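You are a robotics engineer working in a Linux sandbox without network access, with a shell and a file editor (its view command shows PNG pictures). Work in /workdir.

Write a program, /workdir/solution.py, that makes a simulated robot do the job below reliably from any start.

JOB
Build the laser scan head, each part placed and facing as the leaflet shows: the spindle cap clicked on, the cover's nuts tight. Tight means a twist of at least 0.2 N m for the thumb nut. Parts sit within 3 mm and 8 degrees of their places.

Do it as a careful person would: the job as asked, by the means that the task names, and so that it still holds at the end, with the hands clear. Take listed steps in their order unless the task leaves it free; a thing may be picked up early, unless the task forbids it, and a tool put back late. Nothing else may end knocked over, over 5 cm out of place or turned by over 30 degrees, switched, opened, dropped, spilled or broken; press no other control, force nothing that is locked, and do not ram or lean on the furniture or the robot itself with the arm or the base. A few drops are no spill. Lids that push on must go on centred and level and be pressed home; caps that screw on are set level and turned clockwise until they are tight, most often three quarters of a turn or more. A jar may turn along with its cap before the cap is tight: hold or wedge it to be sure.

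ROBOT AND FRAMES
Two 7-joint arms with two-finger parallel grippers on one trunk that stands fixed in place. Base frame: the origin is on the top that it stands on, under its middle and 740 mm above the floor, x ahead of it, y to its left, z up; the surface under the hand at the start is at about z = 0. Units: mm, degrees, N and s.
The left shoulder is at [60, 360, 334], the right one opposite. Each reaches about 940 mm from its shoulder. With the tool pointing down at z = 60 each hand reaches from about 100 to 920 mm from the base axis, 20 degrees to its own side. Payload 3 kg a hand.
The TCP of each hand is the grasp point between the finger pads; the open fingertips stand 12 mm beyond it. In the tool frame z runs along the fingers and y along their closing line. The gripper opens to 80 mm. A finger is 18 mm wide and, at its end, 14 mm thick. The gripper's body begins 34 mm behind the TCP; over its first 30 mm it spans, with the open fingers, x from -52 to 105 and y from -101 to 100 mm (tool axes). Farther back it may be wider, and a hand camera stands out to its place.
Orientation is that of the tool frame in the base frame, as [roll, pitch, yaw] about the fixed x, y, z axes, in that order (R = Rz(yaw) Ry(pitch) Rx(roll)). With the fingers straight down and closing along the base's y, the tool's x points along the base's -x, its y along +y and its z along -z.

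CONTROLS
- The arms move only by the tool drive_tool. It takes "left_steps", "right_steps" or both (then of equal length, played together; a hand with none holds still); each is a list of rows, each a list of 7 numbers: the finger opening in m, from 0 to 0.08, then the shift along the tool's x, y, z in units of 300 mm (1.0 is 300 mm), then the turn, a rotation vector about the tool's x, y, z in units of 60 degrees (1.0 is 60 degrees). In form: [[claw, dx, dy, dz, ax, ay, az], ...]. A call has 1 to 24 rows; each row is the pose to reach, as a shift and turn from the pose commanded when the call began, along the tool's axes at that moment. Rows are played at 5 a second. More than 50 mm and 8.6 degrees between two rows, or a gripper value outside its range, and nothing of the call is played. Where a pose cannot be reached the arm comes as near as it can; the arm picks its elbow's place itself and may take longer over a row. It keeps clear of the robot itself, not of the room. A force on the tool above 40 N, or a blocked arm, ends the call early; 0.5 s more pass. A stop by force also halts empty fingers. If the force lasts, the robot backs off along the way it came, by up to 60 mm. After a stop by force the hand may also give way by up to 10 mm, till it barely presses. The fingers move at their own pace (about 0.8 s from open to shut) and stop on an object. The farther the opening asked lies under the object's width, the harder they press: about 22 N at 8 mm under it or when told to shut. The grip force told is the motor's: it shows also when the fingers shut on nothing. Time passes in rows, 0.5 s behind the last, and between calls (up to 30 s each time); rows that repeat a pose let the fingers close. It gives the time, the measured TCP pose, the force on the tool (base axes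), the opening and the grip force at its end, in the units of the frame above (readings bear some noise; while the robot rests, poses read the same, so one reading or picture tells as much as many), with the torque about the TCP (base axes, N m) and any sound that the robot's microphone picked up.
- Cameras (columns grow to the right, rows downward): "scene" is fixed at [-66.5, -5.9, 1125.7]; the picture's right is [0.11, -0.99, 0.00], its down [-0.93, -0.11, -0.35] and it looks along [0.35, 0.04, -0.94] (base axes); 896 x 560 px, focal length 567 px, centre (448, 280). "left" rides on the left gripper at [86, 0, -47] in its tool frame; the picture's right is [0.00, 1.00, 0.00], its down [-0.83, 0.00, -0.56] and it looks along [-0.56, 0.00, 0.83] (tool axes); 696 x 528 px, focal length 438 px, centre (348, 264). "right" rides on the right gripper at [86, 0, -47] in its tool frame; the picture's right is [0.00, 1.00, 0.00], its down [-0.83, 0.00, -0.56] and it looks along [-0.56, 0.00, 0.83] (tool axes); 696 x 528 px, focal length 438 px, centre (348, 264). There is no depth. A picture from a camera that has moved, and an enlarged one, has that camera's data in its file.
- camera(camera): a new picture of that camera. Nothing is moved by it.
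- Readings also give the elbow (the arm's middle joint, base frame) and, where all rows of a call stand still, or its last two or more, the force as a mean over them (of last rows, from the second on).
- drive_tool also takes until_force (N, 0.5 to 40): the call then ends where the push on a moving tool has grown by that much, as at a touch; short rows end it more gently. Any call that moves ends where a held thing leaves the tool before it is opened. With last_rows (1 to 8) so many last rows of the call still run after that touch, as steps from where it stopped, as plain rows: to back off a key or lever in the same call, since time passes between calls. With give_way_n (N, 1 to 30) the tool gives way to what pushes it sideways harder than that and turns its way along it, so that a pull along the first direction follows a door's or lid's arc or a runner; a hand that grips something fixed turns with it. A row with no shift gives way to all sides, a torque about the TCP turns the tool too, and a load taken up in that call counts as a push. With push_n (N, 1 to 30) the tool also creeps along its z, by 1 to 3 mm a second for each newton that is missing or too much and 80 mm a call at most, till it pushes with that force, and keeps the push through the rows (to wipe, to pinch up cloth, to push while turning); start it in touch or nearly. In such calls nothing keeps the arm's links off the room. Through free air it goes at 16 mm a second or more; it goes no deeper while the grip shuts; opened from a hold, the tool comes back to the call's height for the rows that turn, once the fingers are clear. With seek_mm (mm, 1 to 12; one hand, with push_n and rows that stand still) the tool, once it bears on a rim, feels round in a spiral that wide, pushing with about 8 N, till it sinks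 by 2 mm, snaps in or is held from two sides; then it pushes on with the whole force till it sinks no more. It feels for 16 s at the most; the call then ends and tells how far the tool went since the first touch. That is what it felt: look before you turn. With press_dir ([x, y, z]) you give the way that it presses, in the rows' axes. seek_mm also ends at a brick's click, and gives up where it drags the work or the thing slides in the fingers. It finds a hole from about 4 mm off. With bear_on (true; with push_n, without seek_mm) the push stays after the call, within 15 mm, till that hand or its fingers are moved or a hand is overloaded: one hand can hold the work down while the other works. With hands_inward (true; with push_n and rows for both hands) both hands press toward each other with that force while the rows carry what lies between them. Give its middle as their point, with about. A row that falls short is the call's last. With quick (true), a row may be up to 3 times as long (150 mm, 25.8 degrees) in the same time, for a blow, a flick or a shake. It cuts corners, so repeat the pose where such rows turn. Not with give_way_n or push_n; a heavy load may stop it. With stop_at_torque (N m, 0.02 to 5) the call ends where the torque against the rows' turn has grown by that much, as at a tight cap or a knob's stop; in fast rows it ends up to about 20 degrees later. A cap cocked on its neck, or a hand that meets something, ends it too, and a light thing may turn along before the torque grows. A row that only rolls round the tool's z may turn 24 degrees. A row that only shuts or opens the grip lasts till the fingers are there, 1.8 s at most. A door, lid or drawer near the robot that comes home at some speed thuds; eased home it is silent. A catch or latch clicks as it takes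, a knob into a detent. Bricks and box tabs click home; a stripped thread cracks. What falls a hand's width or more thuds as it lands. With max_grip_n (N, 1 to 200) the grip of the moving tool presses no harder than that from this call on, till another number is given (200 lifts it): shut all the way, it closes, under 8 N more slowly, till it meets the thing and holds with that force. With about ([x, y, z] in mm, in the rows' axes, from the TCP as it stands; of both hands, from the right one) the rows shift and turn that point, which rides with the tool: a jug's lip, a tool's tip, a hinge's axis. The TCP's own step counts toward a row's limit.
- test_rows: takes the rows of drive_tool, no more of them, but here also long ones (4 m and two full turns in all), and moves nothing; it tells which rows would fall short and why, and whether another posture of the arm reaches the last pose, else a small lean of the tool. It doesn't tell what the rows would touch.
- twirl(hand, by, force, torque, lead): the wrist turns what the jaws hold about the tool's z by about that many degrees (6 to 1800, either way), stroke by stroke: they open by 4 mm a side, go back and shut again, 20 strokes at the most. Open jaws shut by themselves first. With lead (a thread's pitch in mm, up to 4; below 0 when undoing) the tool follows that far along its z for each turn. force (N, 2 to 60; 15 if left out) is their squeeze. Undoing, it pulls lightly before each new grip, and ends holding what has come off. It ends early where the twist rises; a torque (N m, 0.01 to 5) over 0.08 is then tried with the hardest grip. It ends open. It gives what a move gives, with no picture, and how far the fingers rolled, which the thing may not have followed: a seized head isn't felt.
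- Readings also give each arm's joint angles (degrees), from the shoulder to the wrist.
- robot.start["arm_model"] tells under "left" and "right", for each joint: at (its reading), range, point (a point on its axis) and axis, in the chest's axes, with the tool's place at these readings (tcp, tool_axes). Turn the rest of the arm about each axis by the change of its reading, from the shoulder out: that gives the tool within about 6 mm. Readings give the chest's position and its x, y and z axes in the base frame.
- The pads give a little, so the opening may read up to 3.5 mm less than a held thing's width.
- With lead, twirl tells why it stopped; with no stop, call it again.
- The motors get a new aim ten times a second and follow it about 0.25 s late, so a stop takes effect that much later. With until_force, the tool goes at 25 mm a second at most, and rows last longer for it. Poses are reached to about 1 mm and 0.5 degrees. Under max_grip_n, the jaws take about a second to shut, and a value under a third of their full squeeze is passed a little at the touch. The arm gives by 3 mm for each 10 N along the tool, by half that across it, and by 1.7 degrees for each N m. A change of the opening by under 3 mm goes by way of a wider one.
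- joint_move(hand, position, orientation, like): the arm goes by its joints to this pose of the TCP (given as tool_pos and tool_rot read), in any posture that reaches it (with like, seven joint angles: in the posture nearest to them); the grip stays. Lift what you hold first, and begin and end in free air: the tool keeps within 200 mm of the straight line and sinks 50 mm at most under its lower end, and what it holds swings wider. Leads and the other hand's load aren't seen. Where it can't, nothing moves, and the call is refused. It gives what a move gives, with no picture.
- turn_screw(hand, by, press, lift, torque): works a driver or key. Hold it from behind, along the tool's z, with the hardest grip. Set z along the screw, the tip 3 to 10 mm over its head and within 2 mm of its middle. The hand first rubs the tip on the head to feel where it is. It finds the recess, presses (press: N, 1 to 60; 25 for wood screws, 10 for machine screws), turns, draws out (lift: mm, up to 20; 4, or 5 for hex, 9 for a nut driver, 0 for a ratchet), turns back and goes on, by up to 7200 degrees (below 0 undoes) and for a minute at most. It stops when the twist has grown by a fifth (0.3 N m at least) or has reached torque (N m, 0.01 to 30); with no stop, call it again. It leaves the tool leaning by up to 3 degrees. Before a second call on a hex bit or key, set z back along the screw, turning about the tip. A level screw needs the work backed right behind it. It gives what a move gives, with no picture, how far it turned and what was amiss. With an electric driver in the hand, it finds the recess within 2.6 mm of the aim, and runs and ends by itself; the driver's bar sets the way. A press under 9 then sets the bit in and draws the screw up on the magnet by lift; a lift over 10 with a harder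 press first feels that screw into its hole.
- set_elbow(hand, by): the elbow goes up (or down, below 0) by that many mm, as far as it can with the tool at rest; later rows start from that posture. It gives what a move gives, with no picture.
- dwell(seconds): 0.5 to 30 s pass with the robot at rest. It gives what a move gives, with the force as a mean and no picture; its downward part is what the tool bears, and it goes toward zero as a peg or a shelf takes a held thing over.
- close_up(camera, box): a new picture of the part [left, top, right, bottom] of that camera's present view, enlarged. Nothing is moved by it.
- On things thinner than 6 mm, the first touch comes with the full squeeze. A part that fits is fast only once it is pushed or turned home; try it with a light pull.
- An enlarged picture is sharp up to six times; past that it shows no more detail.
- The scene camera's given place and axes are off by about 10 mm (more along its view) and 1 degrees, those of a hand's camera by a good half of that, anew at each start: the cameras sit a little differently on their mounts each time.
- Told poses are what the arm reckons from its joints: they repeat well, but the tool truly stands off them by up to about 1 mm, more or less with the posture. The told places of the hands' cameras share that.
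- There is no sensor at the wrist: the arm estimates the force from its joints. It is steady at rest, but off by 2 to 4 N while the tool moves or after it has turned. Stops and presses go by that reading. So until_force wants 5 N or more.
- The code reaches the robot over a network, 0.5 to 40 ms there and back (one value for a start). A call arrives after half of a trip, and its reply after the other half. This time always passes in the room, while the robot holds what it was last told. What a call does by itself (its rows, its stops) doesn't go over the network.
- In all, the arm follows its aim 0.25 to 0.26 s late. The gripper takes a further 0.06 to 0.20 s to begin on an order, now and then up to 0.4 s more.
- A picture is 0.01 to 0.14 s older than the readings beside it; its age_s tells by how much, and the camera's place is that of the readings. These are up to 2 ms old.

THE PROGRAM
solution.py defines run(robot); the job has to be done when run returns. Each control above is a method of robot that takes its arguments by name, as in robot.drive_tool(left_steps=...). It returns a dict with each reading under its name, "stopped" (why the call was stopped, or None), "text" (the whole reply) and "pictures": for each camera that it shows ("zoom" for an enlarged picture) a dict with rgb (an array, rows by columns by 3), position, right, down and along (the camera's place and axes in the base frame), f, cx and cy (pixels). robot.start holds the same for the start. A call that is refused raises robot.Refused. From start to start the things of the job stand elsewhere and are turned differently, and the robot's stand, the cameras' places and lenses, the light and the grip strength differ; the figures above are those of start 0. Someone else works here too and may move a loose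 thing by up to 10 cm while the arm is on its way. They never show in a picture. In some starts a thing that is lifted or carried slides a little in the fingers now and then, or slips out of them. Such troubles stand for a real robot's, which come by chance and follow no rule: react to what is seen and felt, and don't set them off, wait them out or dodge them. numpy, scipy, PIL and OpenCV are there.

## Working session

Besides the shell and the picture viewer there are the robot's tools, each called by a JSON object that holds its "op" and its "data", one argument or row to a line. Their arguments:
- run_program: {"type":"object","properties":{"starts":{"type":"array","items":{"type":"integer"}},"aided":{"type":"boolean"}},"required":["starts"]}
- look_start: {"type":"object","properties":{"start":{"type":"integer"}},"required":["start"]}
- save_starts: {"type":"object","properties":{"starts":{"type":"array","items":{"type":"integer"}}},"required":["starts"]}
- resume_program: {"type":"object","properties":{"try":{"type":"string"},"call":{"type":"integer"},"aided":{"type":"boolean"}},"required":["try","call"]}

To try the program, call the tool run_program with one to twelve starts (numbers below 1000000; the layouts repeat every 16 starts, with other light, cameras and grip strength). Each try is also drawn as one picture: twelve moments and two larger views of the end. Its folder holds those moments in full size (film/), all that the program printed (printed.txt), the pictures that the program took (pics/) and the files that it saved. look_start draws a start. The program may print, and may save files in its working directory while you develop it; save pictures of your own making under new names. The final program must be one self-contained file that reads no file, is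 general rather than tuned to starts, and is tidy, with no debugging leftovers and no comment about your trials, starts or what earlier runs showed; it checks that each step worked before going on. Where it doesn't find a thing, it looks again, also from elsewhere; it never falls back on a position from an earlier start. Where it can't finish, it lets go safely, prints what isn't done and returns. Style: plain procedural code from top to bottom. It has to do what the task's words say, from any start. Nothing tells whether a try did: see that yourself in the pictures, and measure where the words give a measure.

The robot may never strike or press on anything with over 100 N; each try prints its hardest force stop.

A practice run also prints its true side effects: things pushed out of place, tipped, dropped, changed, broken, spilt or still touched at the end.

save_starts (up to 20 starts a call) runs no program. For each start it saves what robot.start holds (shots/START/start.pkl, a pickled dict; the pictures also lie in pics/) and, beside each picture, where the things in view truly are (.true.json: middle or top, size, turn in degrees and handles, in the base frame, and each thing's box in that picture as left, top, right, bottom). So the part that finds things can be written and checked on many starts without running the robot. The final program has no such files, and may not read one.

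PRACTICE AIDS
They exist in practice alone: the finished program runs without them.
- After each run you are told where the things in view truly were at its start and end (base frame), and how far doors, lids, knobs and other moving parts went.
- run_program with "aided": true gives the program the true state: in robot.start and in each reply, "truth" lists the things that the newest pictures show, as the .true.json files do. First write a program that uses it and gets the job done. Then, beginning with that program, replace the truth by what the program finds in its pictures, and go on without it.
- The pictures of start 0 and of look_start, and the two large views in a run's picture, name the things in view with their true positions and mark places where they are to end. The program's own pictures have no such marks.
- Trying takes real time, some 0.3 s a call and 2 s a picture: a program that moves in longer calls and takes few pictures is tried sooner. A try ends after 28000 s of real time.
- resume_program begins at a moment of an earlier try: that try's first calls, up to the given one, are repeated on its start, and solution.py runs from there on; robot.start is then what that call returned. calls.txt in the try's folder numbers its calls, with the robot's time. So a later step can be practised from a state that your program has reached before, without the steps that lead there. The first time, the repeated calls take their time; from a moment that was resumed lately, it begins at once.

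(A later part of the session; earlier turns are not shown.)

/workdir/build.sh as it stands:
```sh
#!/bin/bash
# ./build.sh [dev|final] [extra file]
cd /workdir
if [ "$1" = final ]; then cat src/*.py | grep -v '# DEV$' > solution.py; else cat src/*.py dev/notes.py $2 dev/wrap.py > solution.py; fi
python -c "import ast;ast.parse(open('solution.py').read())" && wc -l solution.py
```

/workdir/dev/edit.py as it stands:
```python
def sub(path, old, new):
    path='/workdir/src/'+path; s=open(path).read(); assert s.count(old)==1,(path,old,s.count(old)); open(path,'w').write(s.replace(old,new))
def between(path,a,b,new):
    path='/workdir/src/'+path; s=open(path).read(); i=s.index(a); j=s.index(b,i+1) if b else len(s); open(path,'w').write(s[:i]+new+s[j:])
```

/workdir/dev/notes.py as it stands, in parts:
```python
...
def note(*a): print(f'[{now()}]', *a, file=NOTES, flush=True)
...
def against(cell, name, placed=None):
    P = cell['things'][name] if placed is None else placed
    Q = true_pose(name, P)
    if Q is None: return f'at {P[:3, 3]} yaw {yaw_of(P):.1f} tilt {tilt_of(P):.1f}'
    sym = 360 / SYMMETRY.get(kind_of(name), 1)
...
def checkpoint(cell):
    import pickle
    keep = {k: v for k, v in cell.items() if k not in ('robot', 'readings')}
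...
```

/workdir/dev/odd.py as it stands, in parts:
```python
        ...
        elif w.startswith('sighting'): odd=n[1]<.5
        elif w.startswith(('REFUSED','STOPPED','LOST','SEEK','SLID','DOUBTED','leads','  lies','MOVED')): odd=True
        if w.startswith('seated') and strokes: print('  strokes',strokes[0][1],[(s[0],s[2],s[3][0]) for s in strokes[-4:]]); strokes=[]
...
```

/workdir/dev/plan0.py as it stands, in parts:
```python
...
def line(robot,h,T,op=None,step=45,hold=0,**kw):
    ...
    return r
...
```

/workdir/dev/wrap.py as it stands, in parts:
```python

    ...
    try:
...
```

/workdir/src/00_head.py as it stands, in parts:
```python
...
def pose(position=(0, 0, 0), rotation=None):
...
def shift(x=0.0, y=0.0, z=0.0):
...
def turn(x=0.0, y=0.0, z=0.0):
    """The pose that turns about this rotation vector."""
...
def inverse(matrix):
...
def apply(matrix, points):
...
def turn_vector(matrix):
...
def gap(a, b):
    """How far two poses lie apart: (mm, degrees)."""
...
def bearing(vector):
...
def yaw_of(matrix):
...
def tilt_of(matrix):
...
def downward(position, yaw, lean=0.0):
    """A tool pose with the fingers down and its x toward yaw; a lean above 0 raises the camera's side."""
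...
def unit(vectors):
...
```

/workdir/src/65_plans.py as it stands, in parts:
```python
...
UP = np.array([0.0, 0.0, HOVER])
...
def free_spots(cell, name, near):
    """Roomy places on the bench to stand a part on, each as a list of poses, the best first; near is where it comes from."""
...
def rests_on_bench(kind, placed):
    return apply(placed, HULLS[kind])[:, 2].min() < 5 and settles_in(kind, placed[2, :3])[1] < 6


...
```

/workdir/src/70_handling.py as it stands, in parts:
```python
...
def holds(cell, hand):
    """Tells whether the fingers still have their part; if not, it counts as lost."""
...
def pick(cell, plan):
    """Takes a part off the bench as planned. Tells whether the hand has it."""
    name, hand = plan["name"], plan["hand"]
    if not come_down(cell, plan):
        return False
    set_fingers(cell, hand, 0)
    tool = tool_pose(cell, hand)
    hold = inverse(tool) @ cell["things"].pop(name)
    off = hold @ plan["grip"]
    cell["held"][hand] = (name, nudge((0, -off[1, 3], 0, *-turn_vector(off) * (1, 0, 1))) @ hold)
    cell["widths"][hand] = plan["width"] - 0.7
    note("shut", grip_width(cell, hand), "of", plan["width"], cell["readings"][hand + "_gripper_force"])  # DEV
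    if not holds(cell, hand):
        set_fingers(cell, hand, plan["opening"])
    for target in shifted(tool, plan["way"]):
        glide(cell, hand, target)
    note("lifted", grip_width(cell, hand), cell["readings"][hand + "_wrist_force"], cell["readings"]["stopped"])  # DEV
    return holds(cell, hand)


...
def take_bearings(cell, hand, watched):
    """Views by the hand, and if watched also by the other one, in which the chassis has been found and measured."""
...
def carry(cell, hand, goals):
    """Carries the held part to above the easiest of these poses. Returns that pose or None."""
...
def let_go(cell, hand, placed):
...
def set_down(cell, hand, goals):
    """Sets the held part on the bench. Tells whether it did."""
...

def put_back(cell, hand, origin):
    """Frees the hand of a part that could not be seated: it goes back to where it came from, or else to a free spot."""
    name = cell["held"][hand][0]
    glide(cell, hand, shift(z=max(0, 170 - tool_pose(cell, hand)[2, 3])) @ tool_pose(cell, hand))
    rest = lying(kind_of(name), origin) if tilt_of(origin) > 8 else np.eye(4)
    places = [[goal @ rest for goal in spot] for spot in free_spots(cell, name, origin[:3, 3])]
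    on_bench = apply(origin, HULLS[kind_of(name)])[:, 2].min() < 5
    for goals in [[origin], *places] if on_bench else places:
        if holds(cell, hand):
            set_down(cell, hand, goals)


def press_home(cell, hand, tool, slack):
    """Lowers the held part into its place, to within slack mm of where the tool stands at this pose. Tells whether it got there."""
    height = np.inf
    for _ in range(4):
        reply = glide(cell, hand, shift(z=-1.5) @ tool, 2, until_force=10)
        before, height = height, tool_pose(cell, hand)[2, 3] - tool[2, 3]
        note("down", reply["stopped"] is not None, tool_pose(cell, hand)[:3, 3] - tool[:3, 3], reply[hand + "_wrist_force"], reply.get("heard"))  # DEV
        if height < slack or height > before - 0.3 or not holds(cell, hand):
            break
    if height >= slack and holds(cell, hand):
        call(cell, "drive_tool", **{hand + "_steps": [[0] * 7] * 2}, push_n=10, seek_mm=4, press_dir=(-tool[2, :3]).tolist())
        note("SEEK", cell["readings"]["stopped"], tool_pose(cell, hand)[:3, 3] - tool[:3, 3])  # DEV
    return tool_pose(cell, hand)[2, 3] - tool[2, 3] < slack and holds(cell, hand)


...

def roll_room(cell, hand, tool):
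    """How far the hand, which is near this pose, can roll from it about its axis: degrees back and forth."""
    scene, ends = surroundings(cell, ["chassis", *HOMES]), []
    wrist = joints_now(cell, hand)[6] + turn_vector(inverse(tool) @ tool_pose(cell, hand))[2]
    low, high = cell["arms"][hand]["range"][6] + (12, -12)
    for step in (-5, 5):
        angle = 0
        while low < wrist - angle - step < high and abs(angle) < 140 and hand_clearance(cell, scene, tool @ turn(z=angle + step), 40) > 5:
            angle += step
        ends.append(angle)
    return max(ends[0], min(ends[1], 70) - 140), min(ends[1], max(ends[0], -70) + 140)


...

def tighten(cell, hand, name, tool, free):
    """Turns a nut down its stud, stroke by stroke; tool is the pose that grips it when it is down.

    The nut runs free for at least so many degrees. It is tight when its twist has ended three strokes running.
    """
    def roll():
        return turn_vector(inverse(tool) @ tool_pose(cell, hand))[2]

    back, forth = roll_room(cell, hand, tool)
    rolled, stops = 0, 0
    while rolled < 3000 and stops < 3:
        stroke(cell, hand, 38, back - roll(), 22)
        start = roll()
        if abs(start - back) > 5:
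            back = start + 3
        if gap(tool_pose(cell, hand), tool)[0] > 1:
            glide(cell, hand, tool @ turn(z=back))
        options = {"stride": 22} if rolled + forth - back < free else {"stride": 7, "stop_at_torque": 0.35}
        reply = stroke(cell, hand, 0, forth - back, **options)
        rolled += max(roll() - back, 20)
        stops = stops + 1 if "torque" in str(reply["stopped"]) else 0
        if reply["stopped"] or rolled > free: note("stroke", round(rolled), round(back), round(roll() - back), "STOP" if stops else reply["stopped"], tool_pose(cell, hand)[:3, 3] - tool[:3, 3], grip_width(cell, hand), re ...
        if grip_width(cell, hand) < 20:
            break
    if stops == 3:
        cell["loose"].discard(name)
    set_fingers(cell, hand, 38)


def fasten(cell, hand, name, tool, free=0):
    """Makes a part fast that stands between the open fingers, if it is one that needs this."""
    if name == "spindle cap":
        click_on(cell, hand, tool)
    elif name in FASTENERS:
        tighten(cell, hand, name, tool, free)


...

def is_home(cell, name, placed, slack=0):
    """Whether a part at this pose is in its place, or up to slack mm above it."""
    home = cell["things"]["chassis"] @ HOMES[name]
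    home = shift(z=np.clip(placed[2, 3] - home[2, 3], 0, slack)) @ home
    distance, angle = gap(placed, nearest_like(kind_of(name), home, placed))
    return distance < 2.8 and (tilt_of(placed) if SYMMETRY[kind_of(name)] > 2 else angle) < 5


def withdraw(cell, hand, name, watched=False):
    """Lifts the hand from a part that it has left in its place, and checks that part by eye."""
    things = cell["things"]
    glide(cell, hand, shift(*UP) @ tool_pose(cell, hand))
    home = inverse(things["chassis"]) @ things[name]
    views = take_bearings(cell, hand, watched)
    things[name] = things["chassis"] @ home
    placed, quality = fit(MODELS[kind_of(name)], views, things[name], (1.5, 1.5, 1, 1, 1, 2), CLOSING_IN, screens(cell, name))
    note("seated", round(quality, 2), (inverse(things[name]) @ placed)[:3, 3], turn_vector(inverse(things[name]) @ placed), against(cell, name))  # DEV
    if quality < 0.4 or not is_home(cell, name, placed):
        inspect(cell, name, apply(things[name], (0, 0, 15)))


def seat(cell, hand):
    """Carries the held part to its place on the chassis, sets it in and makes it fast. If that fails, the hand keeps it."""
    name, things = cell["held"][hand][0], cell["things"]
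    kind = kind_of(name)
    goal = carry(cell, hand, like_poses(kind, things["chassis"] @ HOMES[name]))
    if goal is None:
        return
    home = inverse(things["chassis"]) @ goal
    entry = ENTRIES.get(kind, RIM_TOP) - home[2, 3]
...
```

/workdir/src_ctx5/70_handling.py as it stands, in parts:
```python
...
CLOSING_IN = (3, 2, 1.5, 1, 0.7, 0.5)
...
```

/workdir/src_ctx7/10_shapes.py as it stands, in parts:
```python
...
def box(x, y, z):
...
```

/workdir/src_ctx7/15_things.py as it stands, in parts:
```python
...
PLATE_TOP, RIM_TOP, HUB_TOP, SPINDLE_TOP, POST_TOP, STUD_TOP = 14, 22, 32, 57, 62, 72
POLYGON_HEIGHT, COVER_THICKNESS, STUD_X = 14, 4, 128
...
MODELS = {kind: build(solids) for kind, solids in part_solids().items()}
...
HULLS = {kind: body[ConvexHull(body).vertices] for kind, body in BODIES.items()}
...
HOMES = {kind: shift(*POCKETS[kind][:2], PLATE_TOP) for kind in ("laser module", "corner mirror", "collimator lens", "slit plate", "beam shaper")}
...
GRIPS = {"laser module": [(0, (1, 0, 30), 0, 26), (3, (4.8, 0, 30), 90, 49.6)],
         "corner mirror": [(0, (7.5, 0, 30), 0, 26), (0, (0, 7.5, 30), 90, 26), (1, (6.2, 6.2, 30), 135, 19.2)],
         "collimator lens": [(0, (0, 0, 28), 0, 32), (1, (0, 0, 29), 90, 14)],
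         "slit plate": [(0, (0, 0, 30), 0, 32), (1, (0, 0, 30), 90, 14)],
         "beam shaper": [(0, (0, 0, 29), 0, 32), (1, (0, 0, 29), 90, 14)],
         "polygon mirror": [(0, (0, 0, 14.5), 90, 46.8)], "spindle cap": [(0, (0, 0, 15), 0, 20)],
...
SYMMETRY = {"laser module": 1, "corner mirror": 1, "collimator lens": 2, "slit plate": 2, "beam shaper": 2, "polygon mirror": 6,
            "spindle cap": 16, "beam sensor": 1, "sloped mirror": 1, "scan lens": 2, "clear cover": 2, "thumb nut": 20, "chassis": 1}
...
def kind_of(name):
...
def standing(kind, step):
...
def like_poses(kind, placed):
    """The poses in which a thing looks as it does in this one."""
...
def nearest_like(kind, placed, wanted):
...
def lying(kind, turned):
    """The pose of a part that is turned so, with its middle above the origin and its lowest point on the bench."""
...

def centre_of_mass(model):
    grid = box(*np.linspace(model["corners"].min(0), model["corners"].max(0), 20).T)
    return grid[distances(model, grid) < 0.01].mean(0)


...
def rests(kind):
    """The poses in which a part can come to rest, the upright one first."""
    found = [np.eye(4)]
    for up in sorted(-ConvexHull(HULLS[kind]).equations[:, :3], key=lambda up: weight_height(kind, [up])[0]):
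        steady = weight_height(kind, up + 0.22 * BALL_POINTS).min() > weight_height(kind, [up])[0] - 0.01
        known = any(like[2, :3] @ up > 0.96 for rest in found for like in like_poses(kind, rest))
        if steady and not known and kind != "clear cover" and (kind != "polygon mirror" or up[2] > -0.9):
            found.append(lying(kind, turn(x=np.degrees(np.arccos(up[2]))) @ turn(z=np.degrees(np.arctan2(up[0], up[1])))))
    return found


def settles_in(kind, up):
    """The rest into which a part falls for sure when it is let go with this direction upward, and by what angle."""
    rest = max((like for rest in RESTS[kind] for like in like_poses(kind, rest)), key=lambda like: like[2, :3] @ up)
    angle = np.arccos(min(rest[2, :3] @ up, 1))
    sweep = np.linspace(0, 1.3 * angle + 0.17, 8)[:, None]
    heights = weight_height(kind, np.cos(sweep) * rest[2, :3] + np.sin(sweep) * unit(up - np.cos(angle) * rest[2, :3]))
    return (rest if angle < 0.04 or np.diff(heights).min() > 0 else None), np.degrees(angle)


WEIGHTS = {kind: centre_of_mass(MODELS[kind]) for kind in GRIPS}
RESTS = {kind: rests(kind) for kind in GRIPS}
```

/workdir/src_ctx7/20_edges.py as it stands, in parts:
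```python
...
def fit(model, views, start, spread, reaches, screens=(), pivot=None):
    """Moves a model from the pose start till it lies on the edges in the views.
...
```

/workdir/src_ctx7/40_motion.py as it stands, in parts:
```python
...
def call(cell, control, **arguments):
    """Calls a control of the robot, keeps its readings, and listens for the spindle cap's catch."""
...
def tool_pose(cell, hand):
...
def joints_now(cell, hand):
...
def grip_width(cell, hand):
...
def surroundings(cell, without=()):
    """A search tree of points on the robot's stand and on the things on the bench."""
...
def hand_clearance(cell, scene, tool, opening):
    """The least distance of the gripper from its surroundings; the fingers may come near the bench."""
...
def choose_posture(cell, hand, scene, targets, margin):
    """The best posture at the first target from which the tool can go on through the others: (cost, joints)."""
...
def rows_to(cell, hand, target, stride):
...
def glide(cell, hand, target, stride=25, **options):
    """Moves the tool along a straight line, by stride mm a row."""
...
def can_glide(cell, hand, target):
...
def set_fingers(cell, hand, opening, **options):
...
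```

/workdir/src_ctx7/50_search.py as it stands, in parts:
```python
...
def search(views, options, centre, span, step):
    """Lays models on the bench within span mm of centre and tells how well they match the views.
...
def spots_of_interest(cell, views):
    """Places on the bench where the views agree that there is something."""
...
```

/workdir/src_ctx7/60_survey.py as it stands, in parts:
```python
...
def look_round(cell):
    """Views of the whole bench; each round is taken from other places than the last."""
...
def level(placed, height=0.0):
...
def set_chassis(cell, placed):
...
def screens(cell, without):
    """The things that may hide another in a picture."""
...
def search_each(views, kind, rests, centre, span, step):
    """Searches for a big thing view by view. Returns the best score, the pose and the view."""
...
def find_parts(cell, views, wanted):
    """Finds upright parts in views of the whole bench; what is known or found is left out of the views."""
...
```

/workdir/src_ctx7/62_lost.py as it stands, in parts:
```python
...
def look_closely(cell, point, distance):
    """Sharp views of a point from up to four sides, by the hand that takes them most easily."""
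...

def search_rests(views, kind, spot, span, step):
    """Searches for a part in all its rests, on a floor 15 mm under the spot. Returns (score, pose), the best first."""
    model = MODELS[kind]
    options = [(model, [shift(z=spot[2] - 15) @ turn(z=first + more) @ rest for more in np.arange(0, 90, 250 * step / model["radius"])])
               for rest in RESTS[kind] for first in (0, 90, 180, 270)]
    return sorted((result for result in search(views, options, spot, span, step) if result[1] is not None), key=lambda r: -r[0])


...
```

```bash
cd /workdir; cat > /tmp/e.py <<'E'
exec(open('/workdir/dev/edit.py').read())
between('70_handling.py','def roll_room(','def fasten(', '''def roll_from(cell, hand, tool):
    return turn_vector(inverse(tool) @ tool_pose(cell, hand))[2]


def roll_room(cell, hand, tool):
    """How far the hand, which is near this pose, can roll from it about its axis in one stroke: degrees back and forth."""
    scene, arm, ends = surroundings(cell, ["chassis", *HOMES]), cell["arms"][hand], []
    sense = arm["axes"][6] @ arm["tool"][:3, 2]
    limits = np.sort(sense * (arm["range"][6] + (12, -12) - joints_now(cell, hand)[6])) + roll_from(cell, hand, tool)
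    for step, limit in zip((-5, 5), np.clip(limits, -140, 140)):
        angle = 0
        while (limit - angle) / step >= 1 and hand_clearance(cell, scene, tool @ turn(z=angle + step), 40) > 5:
            angle += step
        ends.append(angle)
    ends = max(ends[0], min(ends[1], 70) - 140), min(ends[1], max(ends[0], -70) + 140)
    return [next((angle for angle in np.linspace(end, 0, 6, endpoint=False) if can_glide(cell, hand, tool @ turn(z=angle))), 0) for end in ends]


def stroke(cell, hand, opening, angle, stride, **options):
    """Sets the fingers and then rolls the tool about its axis, by stride degrees a row."""
    cell["opening"][hand] = opening
    rolls = np.linspace(0, angle, min(24, int(abs(angle) / stride) + 2)).tolist()
    return call(cell, "drive_tool", **{hand + "_steps": [[opening / 1000, 0, 0, 0, 0, 0, roll / 60] for roll in rolls]}, **options)


def thread_on(cell, hand, tool):
    """Sets the held nut on its stud and gives it a first turn, so that it catches. Tells whether the hand still has it."""
    glide(cell, hand, shift(z=2) @ tool, 1.5, until_force=6)
    note("on stud", tool_pose(cell, hand)[:3, 3] - tool[:3, 3], cell["held"][hand][1][:3, 3])  # DEV
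    stroke(cell, hand, 0, roll_room(cell, hand, tool_pose(cell, hand))[1], 10, about=[*cell["held"][hand][1][:2, 3].tolist(), 0])
    return holds(cell, hand)


def tighten(cell, hand, name, yaw, free):
    """Turns a nut down its stud, in strokes to both sides of a yaw of the tool.

    The nut runs free for at least so many degrees. It is tight when its twist has ended three strokes running.
    """
    tool = downward(apply(cell["things"][name], GRIPS["thumb nut"][0][1]), yaw)
    back, forth = roll_room(cell, hand, tool)
    note("roll room", back, forth)  # DEV
    rolled, stops, hitches = 0, 0, 0
    while forth - back > 20 and rolled < 3000 and stops < 3 and hitches < 5:
        stroke(cell, hand, 38, back - roll_from(cell, hand, tool), 22)
        if max(np.divide(gap(tool_pose(cell, hand), tool @ turn(z=back)), (1, 3))) > 1:
            glide(cell, hand, tool @ turn(z=back))
        start = roll_from(cell, hand, tool)
        options = {"stride": 22} if rolled + forth - start < free else {"stride": 7, "stop_at_torque": 0.35}
        stopped = stroke(cell, hand, 0, forth - start, **options)["stopped"]
        rolled += max(roll_from(cell, hand, tool) - start, 20)
        stops = stops + 1 if "torque" in str(stopped) else 0
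        hitches += start > back + 10 or bool(stopped and not stops)
        if stopped or rolled > free or rolled < 300: note("stroke", round(rolled), round(start), round(roll_from(cell, hand, tool) - start), "STOP" if stops else stopped, (inverse(tool_pose(cell, hand)) @ tool)[:3, 3], cell["readings"][hand + "_wrist_force"], grip_width(cell, hand), hitches, cell["readings"].get("heard"))  # DEV
        if grip_width(cell, hand) < 20:
            break
        # The shut fingers centre the tool on the nut along their closing line.
        gripping = tool_pose(cell, hand)
        tool = shift(*(gripping[:2, 1] * np.clip((gripping[:3, 3] - tool[:3, 3]) @ gripping[:3, 1] / 2, -0.5, 0.5))) @ tool
    if stops == 3:
        cell["loose"].discard(name)
    else:
        cell["refused"].append((hand, tool))
    set_fingers(cell, hand, 38)


''')
sub('70_handling.py','tighten(cell, hand, name, tool, free)','tighten(cell, hand, name, yaw_of(tool), free)')
between('70_handling.py','''    if not holds(cell, hand):
        set_fingers(cell, hand, plan["opening"])''','''    for target in shifted''','''    snagged = glide(cell, hand, shift(*8 * unit(plan["way"][0])) @ tool, 2.5, until_force=12)["stopped"]
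    if snagged or not holds(cell, hand):
        note("SNAGGED", snagged, cell["readings"][hand + "_wrist_force"])  # DEV
        glide(cell, hand, tool, until_force=12)
        set_fingers(cell, hand, plan["opening"])
        cell["held"][hand] = None
''')
between('70_handling.py','def put_back(','def press_home(','''def put_back(cell, hand, origin):
    """Frees the hand of a part that could not be seated: it goes back to where it came from, to a free spot, or straight down."""
    name, hold = cell["held"][hand]
    glide(cell, hand, shift(z=max(0, 170 - tool_pose(cell, hand)[2, 3])) @ tool_pose(cell, hand))
    rest = lying(kind_of(name), origin) if tilt_of(origin) > 35 else np.eye(4)
    places = [[goal @ rest for goal in spot] for spot in free_spots(cell, name, origin[:3, 3])]
    for goals in [[origin]] * rests_on_bench(kind_of(name), origin) + places:
        if holds(cell, hand):
            set_down(cell, hand, goals)
    if holds(cell, hand):
        tool = tool_pose(cell, hand)
        glide(cell, hand, shift(z=-apply(tool @ hold, HULLS[kind_of(name)])[:, 2].min()) @ tool, 5, until_force=8)
        let_go(cell, hand, tool_pose(cell, hand) @ hold)
        glide(cell, hand, tool)


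''')
sub('65_plans.py','return apply(placed, HULLS[kind])[:, 2].min() < 5 and settles_in(kind, placed[2, :3])[1] < 6','return bool(apply(placed, HULLS[kind])[:, 2].min() < 5 and settles_in(kind, placed[2, :3])[1] < 6)')
between('70_handling.py','def is_home(','def seat(','''def is_home(cell, name, placed, slack=0):
    """Whether a part at this pose is in its place, or up to slack mm above it."""
    home = nearest_like(kind_of(name), cell["things"]["chassis"] @ HOMES[name], placed)
    offset = placed[:3, 3] - home[:3, 3]
    angle = tilt_of(placed) if SYMMETRY[kind_of(name)] > 2 else gap(placed, home)[1]
    return np.linalg.norm(offset[:2]) < 4 and -4 < offset[2] < 2.8 + slack and angle < 5


def withdraw(cell, hand, name, watched=False):
    """Lifts the hand from a part that it has left in its place, and checks that part by eye."""
    things = cell["things"]
    glide(cell, hand, shift(*UP) @ tool_pose(cell, hand))
    home = inverse(things["chassis"]) @ things.pop(name)
    views = take_bearings(cell, hand, watched)
    if views:
        things[name] = things["chassis"] @ home
        placed, quality = fit(MODELS[kind_of(name)], views, things[name], (1.5, 1.5, 1, 1, 1, 2), CLOSING_IN, screens(cell, name))
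        note("seated", round(quality, 2), (inverse(things[name]) @ placed)[:3, 3], turn_vector(inverse(things[name]) @ placed), against(cell, name))  # DEV
        if quality < 0.4 or not is_home(cell, name, placed):
            inspect(cell, name, apply(things[name], (0, 0, 15)))


''')
between('62_lost.py','def search_rests(',None,'''def search_rests(views, kind, spot, span, step, rests):
    """Searches for a part in some rests, on a floor 15 mm under the spot. Returns (score, pose), the best first."""
    model = MODELS[kind]
    options = [(model, [shift(z=spot[2] - 15) @ turn(z=first + more) @ rest for more in np.arange(0, 90, 250 * step / model["radius"])])
               for rest in rests for first in (0, 90, 180, 270)]
    return sorted((result for result in search(views, options, spot, span, step) if result[1] is not None), key=lambda r: -r[0])


def how_it_lies(cell, views, name, spots, span, leaning=False):
    """The pose in which a part best matches close views round some spots: (worth, quality, pose)."""
    kind, results = kind_of(name), [(-np.inf, 0.0, None)]
    model, twins = MODELS[kind], [placed for thing, placed in cell["things"].items() if kind_of(thing) == kind]
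    for spot in spots:
        spread = (4, 4, 5, 12, 12, 8) if leaning or spot[2] > 20 else (4, 4, 0.5, 1, 1, 8)
        for _, placed in search_rests(views, kind, spot, span, 1.2, (LEANING if leaning else RESTS)[kind])[:8]:
            placed, quality = fit(model, views, placed, spread, (4, 4, *CLOSING_IN), screens(cell, name), pose(apply(placed, model["middle"])))
            (score, _), = search(views, [(model, [shift(*-placed[:2, 3]) @ placed])], (*placed[:2, 3], spot[2]), 1.3, 1.2)
            if all(np.linalg.norm(apply(placed, model["middle"]) - apply(twin, model["middle"])) > 12 for twin in twins):
                results.append((score + 3000 * quality, quality, placed))
    for r in sorted(results[1:], key=lambda r: -r[0])[:2]: note("  lies", leaning, name, round(r[0] - 3000 * r[1]), round(r[1], 2), r[2][2, :3], against(cell, name, r[2]))  # DEV
    return max(results, key=lambda r: r[0])


def inspect(cell, name, spot):
    """Looks for a part closely at a spot, however it may lie or lean. Tells whether it is there."""
    cell["things"].pop(name, None)
    checkpoint(cell)  # DEV
    views = look_closely(cell, spot, 220 + MODELS[kind_of(name)]["radius"])
    worth, quality, placed = how_it_lies(cell, views, name, [spot], 25)
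    if quality < 0.7:
        leaning = how_it_lies(cell, views, name, [spot], 25, True)
        worth, quality, placed = leaning if leaning[0] > worth + 300 else (worth, quality, placed)
    if quality > 0.5:
        cell["things"][name] = level(placed, placed[2, 3]) if tilt_of(placed) < 4 else placed
    return name in cell["things"]


def locate(cell, name):
    """Looks over the whole bench anew, and for this part also on the chassis. Tells whether it was found."""
    things, kind = cell["things"], kind_of(name)
    things.pop(name, None)
    checkpoint(cell)  # DEV
    views = look_round(cell)
    starts = things["chassis"], search_each(views, "chassis", standing("chassis", 6), (*things["chassis"][:2, 3], 15), 150, 4)[1]
    fits = [fit(MODELS["chassis"], views, start, (4, 4, 0.05, 0.05, 0.05, 2), (5, 4, *CLOSING_IN), screens(cell, "chassis")) for start in starts if start is not None]
    note("chassis anew", [(round(q, 2), np.round(gap(p, things["chassis"]), 1).tolist()) for p, q in fits])  # DEV
    set_chassis(cell, level(fits[-1][0] if fits[-1][1] > fits[0][1] + 0.1 else fits[0][0]))
    find_parts(cell, views, [part for part in HOMES if part != name and part not in cell["built"]])
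    leads = [result for spot in spots_of_interest(cell, views)[:8] for result in search_rests(views, kind, spot, 36, 1.8, RESTS[kind])[:1]]
    note("leads", name, [(round(s), p[:2, 3].round().tolist()) for s, p in sorted(leads, key=lambda r: -r[0])[:3]])  # DEV
    for score, placed in sorted(leads, key=lambda r: -r[0])[:3]:
        if score > 150 and inspect(cell, name, (*apply(placed, MODELS[kind]["middle"])[:2], 15)):
            return True
    floor = POST_TOP + COVER_THICKNESS if kind == "clear cover" or "clear cover" in cell["built"] else (PLATE_TOP + RIM_TOP) / 2
    spots = apply(things["chassis"], np.vstack([box((-100, 0, 100), (-45, 45), (floor,)), HOMES[name][:3, 3]]) + (0, 0, 15))
    _, quality, placed = how_it_lies(cell, look_closely(cell, spots[:-1].mean(0), 340), name, spots, 70)
    return quality > 0.3 and inspect(cell, name, (*apply(placed, MODELS[kind]["middle"])[:2], max(floor, apply(placed, HULLS[kind])[:, 2].min()) + 15))
''')
sub('15_things.py','''def settles_in(''','''def leanings(kind):
    """Poses of a part that fill the gaps between its rests."""
    found = []
    for up in unit(box(*[(-2, -1, 0, 1, 2)] * 3)):
        if up.any() and all(like[2, :3] @ up < 0.92 for known in RESTS[kind] + found for like in like_poses(kind, known)):
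            found += [pointing_up(kind, up)] * (kind != "clear cover" or bool(up[2] > 0.85))
    return found


def settles_in(''')
sub('15_things.py','''found.append(lying(kind, turn(x=np.degrees(np.arccos(up[2]))) @ turn(z=np.degrees(np.arctan2(up[0], up[1])))))''','found.append(pointing_up(kind, up))')
sub('15_things.py','''def centre_of_mass(''','''def pointing_up(kind, up):
    """The same for a part of which this direction points up."""
    return lying(kind, turn(x=np.degrees(np.arccos(up[2]))) @ turn(z=90 - bearing(up)))


def centre_of_mass(''')
sub('15_things.py','''RESTS = {kind: rests(kind) for kind in GRIPS}''','''RESTS = {kind: rests(kind) for kind in GRIPS}
LEANING = {kind: leanings(kind) for kind in GRIPS}''')
E
python /tmp/e.py; cat > /tmp/t.py <<'E'
import time; t0=time.time()
exec(open('/workdir/dev/lib.py').read())
print(time.time()-t0)
for k in GRIPS: print(k,len(RESTS[k]),len(LEANING[k]),[round(tilt_of(r)) for r in LEANING[k]][:8])
E
python /tmp/t.py; sed -n 75,131p src/50_search.py
```

```text
2.0385334491729736
laser module 6 36 [125, 90, 55, 135, 90, 114, 90, 66]
corner mirror 7 33 [125, 90, 55, 135, 63, 114, 90, 66]
collimator lens 3 18 [125, 90, 55, 135, 63, 114, 90, 66]
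slit plate 4 17 [125, 90, 55, 135, 63, 114, 90, 66]
beam shaper 4 17 [125, 90, 55, 135, 63, 114, 90, 66]
polygon mirror 2 8 [125, 71, 90, 48, 125, 153, 27, 180]
spindle cap 3 4 [125, 55, 153, 27]
beam sensor 6 35 [125, 90, 55, 135, 45, 114, 90, 66]
sloped mirror 5 37 [125, 90, 55, 90, 63, 114, 90, 66]
scan lens 4 17 [125, 90, 55, 135, 63, 114, 90, 66]
clear cover 1 2 [27, 27]
thumb nut 4 3 [125, 153, 27]
    options are (model, poses about the origin). For each the best (score, pose) is returned.
    """
    centre = np.array(centre, float)
    size = fft.next_fast_len(int(2 * (span + 1.2 * max(model["radius"] for model, _ in options) + 10) / step), True)
    maps = [(view, bench_maps(view, centre, size, step)) for view in views]
    ticks = (np.arange(size) - size // 2) * step
    inside = np.hypot(ticks[:, None], ticks) <= span
    maps = [(view, layers) for view, layers in maps if layers[6][inside].any()]
    sight = sum((cv2.dilate(layers[6], np.ones((int(24 / step),) * 2)) for _, layers in maps), np.zeros((size, size)))
    inside &= sum(layers[6] for _, layers in maps) > 0
    sight = np.maximum(sight, 1)
    spectra = [(view, fft.rfft2(layers)) for view, layers in maps]
    results = []
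    for model, poses in options:
        best = (-np.inf, None)
        for rest in poses if spectra else ():
            placed = shift(*centre[:2]) @ rest
            total = sum((spectrum * fft.rfft2(stencil(view, model, placed, centre, size, step)).conj()).sum(0) for view, spectrum in spectra)
            scores = np.where(inside, fft.irfft2(total, (size, size)) / sight, -np.inf)
            row, column = np.unravel_index(scores.argmax(), scores.shape)
            if scores[row, column] > best[0]:
                best = (scores[row, column], shift(ticks[column], ticks[row]) @ placed)
        results.append(best)
    return results


def spots_of_interest(cell, views):
    """Places on the bench where the views agree that there is something."""
    centre, size, step = np.array([330.0, 40, 15]), 660, 2.0
    maps = np.array([bench_maps(view, centre, size, step) for view in views])
    spread = ndimage.gaussian_filter(np.array([np.hypot(maps[:, 0], maps[:, 1]), maps[:, 0], maps[:, 1], maps[:, 6]]), 13 / step, axes=(2, 3))
    busy, sight = np.maximum(spread[0] - np.hypot(spread[1], spread[2]), 0), spread[3]
    busy = (np.sqrt(busy * sight).sum(0) / (sight.sum(0) + 0.1)) ** 2
    rows, columns = np.nonzero((busy == cv2.dilate(busy, np.ones((15, 15)))) & (busy > 0.05))
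    spots = centre + step * np.c_[columns - size // 2, rows - size // 2, 0 * rows]
    on_bench = (spots[:, 0] > 20) & (spots[:, 0] < 680) & np.all([spots @ wall[:3] + wall[3] > 15 for wall in cell["walls"]], 0)
    return spots[on_bench][np.argsort(-busy[rows, columns][on_bench])]


def close_in(views, model, placed, step):
    """Repeats a search round the pose that it found, with finer turns."""
    for span, turns in ((16 * step, (-1, 0, 1)), (5 * step, (-0.5, 0, 0.5))):
        angle = np.degrees(3 * step / model["radius"])
        rests = [turn(z=share * angle) @ shift(*-placed[:2, 3]) @ placed for share in turns]
        (score, found), = search(views, [(model, rests)], (*placed[:2, 3], 15), span, step)
        placed = placed if found is None else found
    return score, placed


def right_wall(views):
    """Where the wall on the right meets the bench: the longest straight edge along x out there."""
    centre, size, step = np.array([400.0, -620, 0]), 240, 2.5
    maps = sum(bench_maps(view, centre, size, step) for view in views)
    edge = -maps[0].sum(1) / (maps[6].sum(1) + 40)
    rows = centre[1] + step * (np.arange(size) - size // 2)
    best = np.argmax(np.where(rows < -470, ndimage.uniform_filter1d(edge, 3), -1))
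    return rows[best], edge[best]
```

```bash
cd /workdir; cat > dev/x_drop.py <<'E'

import os, re
_start = int(re.findall(r'start(\d+)', os.getcwd() + ' start0')[0])
_rng = np.random.default_rng(_start)
_todo = {list(HOMES)[(_start + k) % 13] for k in (0, 4, 9)}
_seat = seat
def seat(cell, hand):
    name = cell['held'][hand][0]
    if name not in _todo:
        return _seat(cell, hand)
    _todo.discard(name)
    goal = carry(cell, hand, like_poses(kind_of(name), cell['things']['chassis'] @ HOMES[name]))
    if goal is None:
        return
    here = tool_pose(cell, hand)
    for _ in range(20):
        spot = apply(cell['things']['chassis'], (*_rng.uniform((-120, -70), (120, 70)), 0))
        spot = here[:3, 3] + (spot - here[:3, 3]) * _rng.uniform(0.2, 1)
        way = 45 * np.r_[unit(_rng.normal(size=2)), 0]
        a, b = (shift(*(spot + s * way - here[:3, 3])[:2], 10) @ here for s in (-1.4, 0.6))
        if all(np.isfinite(choose_posture(cell, hand, surroundings(cell), [t], 20)[0]) and hand_clearance(cell, surroundings(cell), t, 80) > 20 and t[0, 3] > 190 and can_glide(cell, hand, t) for t in (a, b)):
            glide(cell, hand, a)
            rows = rows_to(cell, hand, b, 23)
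            for row in rows[2:]: row[0] = min(0.08, (cell['widths'][hand] + 14) / 1000)
            call(cell, 'drive_tool', **{hand + '_steps': rows})
            break
    note('TEST DROP', name, _start)
    set_fingers(cell, hand, 80); set_fingers(cell, hand, 0)
    holds(cell, hand)
E
./build.sh dev dev/x_drop.py; cat runs/028_start67/printed.txt | head -5; python - <<'E'
import re
s=open('/workdir/dev/odd.py').read()
s=s.replace("'MOVED')): odd=True","'MOVED','TEST','SNAGGED')): odd=True")
open('/workdir/dev/odd.py','w').write(s)
E
```

```text
2072 solution.py
Not done: laser module, corner mirror, collimator lens, slit plate, beam shaper, polygon mirror, spindle cap, beam sensor, sloped mirror, scan lens, clear cover, thumb nut 1, thumb nut 2
cpu 1455 calls 920
```

```bash
cd /workdir; python - <<'E'
s=open('dev/x_drop.py').read()
s=s.replace("""_start = int(re.findall(r'start(\\d+)', os.getcwd() + ' start0')[0])
_rng = np.random.default_rng(_start)
_todo = {list(HOMES)[(_start + k) % 13] for k in (0, 4, 9)}
""","""_todo = None
""").replace("""    name = cell['held'][hand][0]
    if name not in""","""    global _todo, _rng, _start
    if _todo is None:
        _start = int((re.findall(r'start(\\d+)', os.getcwd()) or [abs(cell['robot'].start['left_tool_pos'][0]) * 10])[0])
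        _rng = np.random.default_rng(_start)
        _todo = {list(HOMES)[(_start + k) % 13] for k in (0, 4, 9)}
    name = cell['held'][hand][0]
    if name not in""")
open('dev/x_drop.py','w').write(s)
E
./build.sh dev dev/x_drop.py
```

```text
2075 solution.py
```

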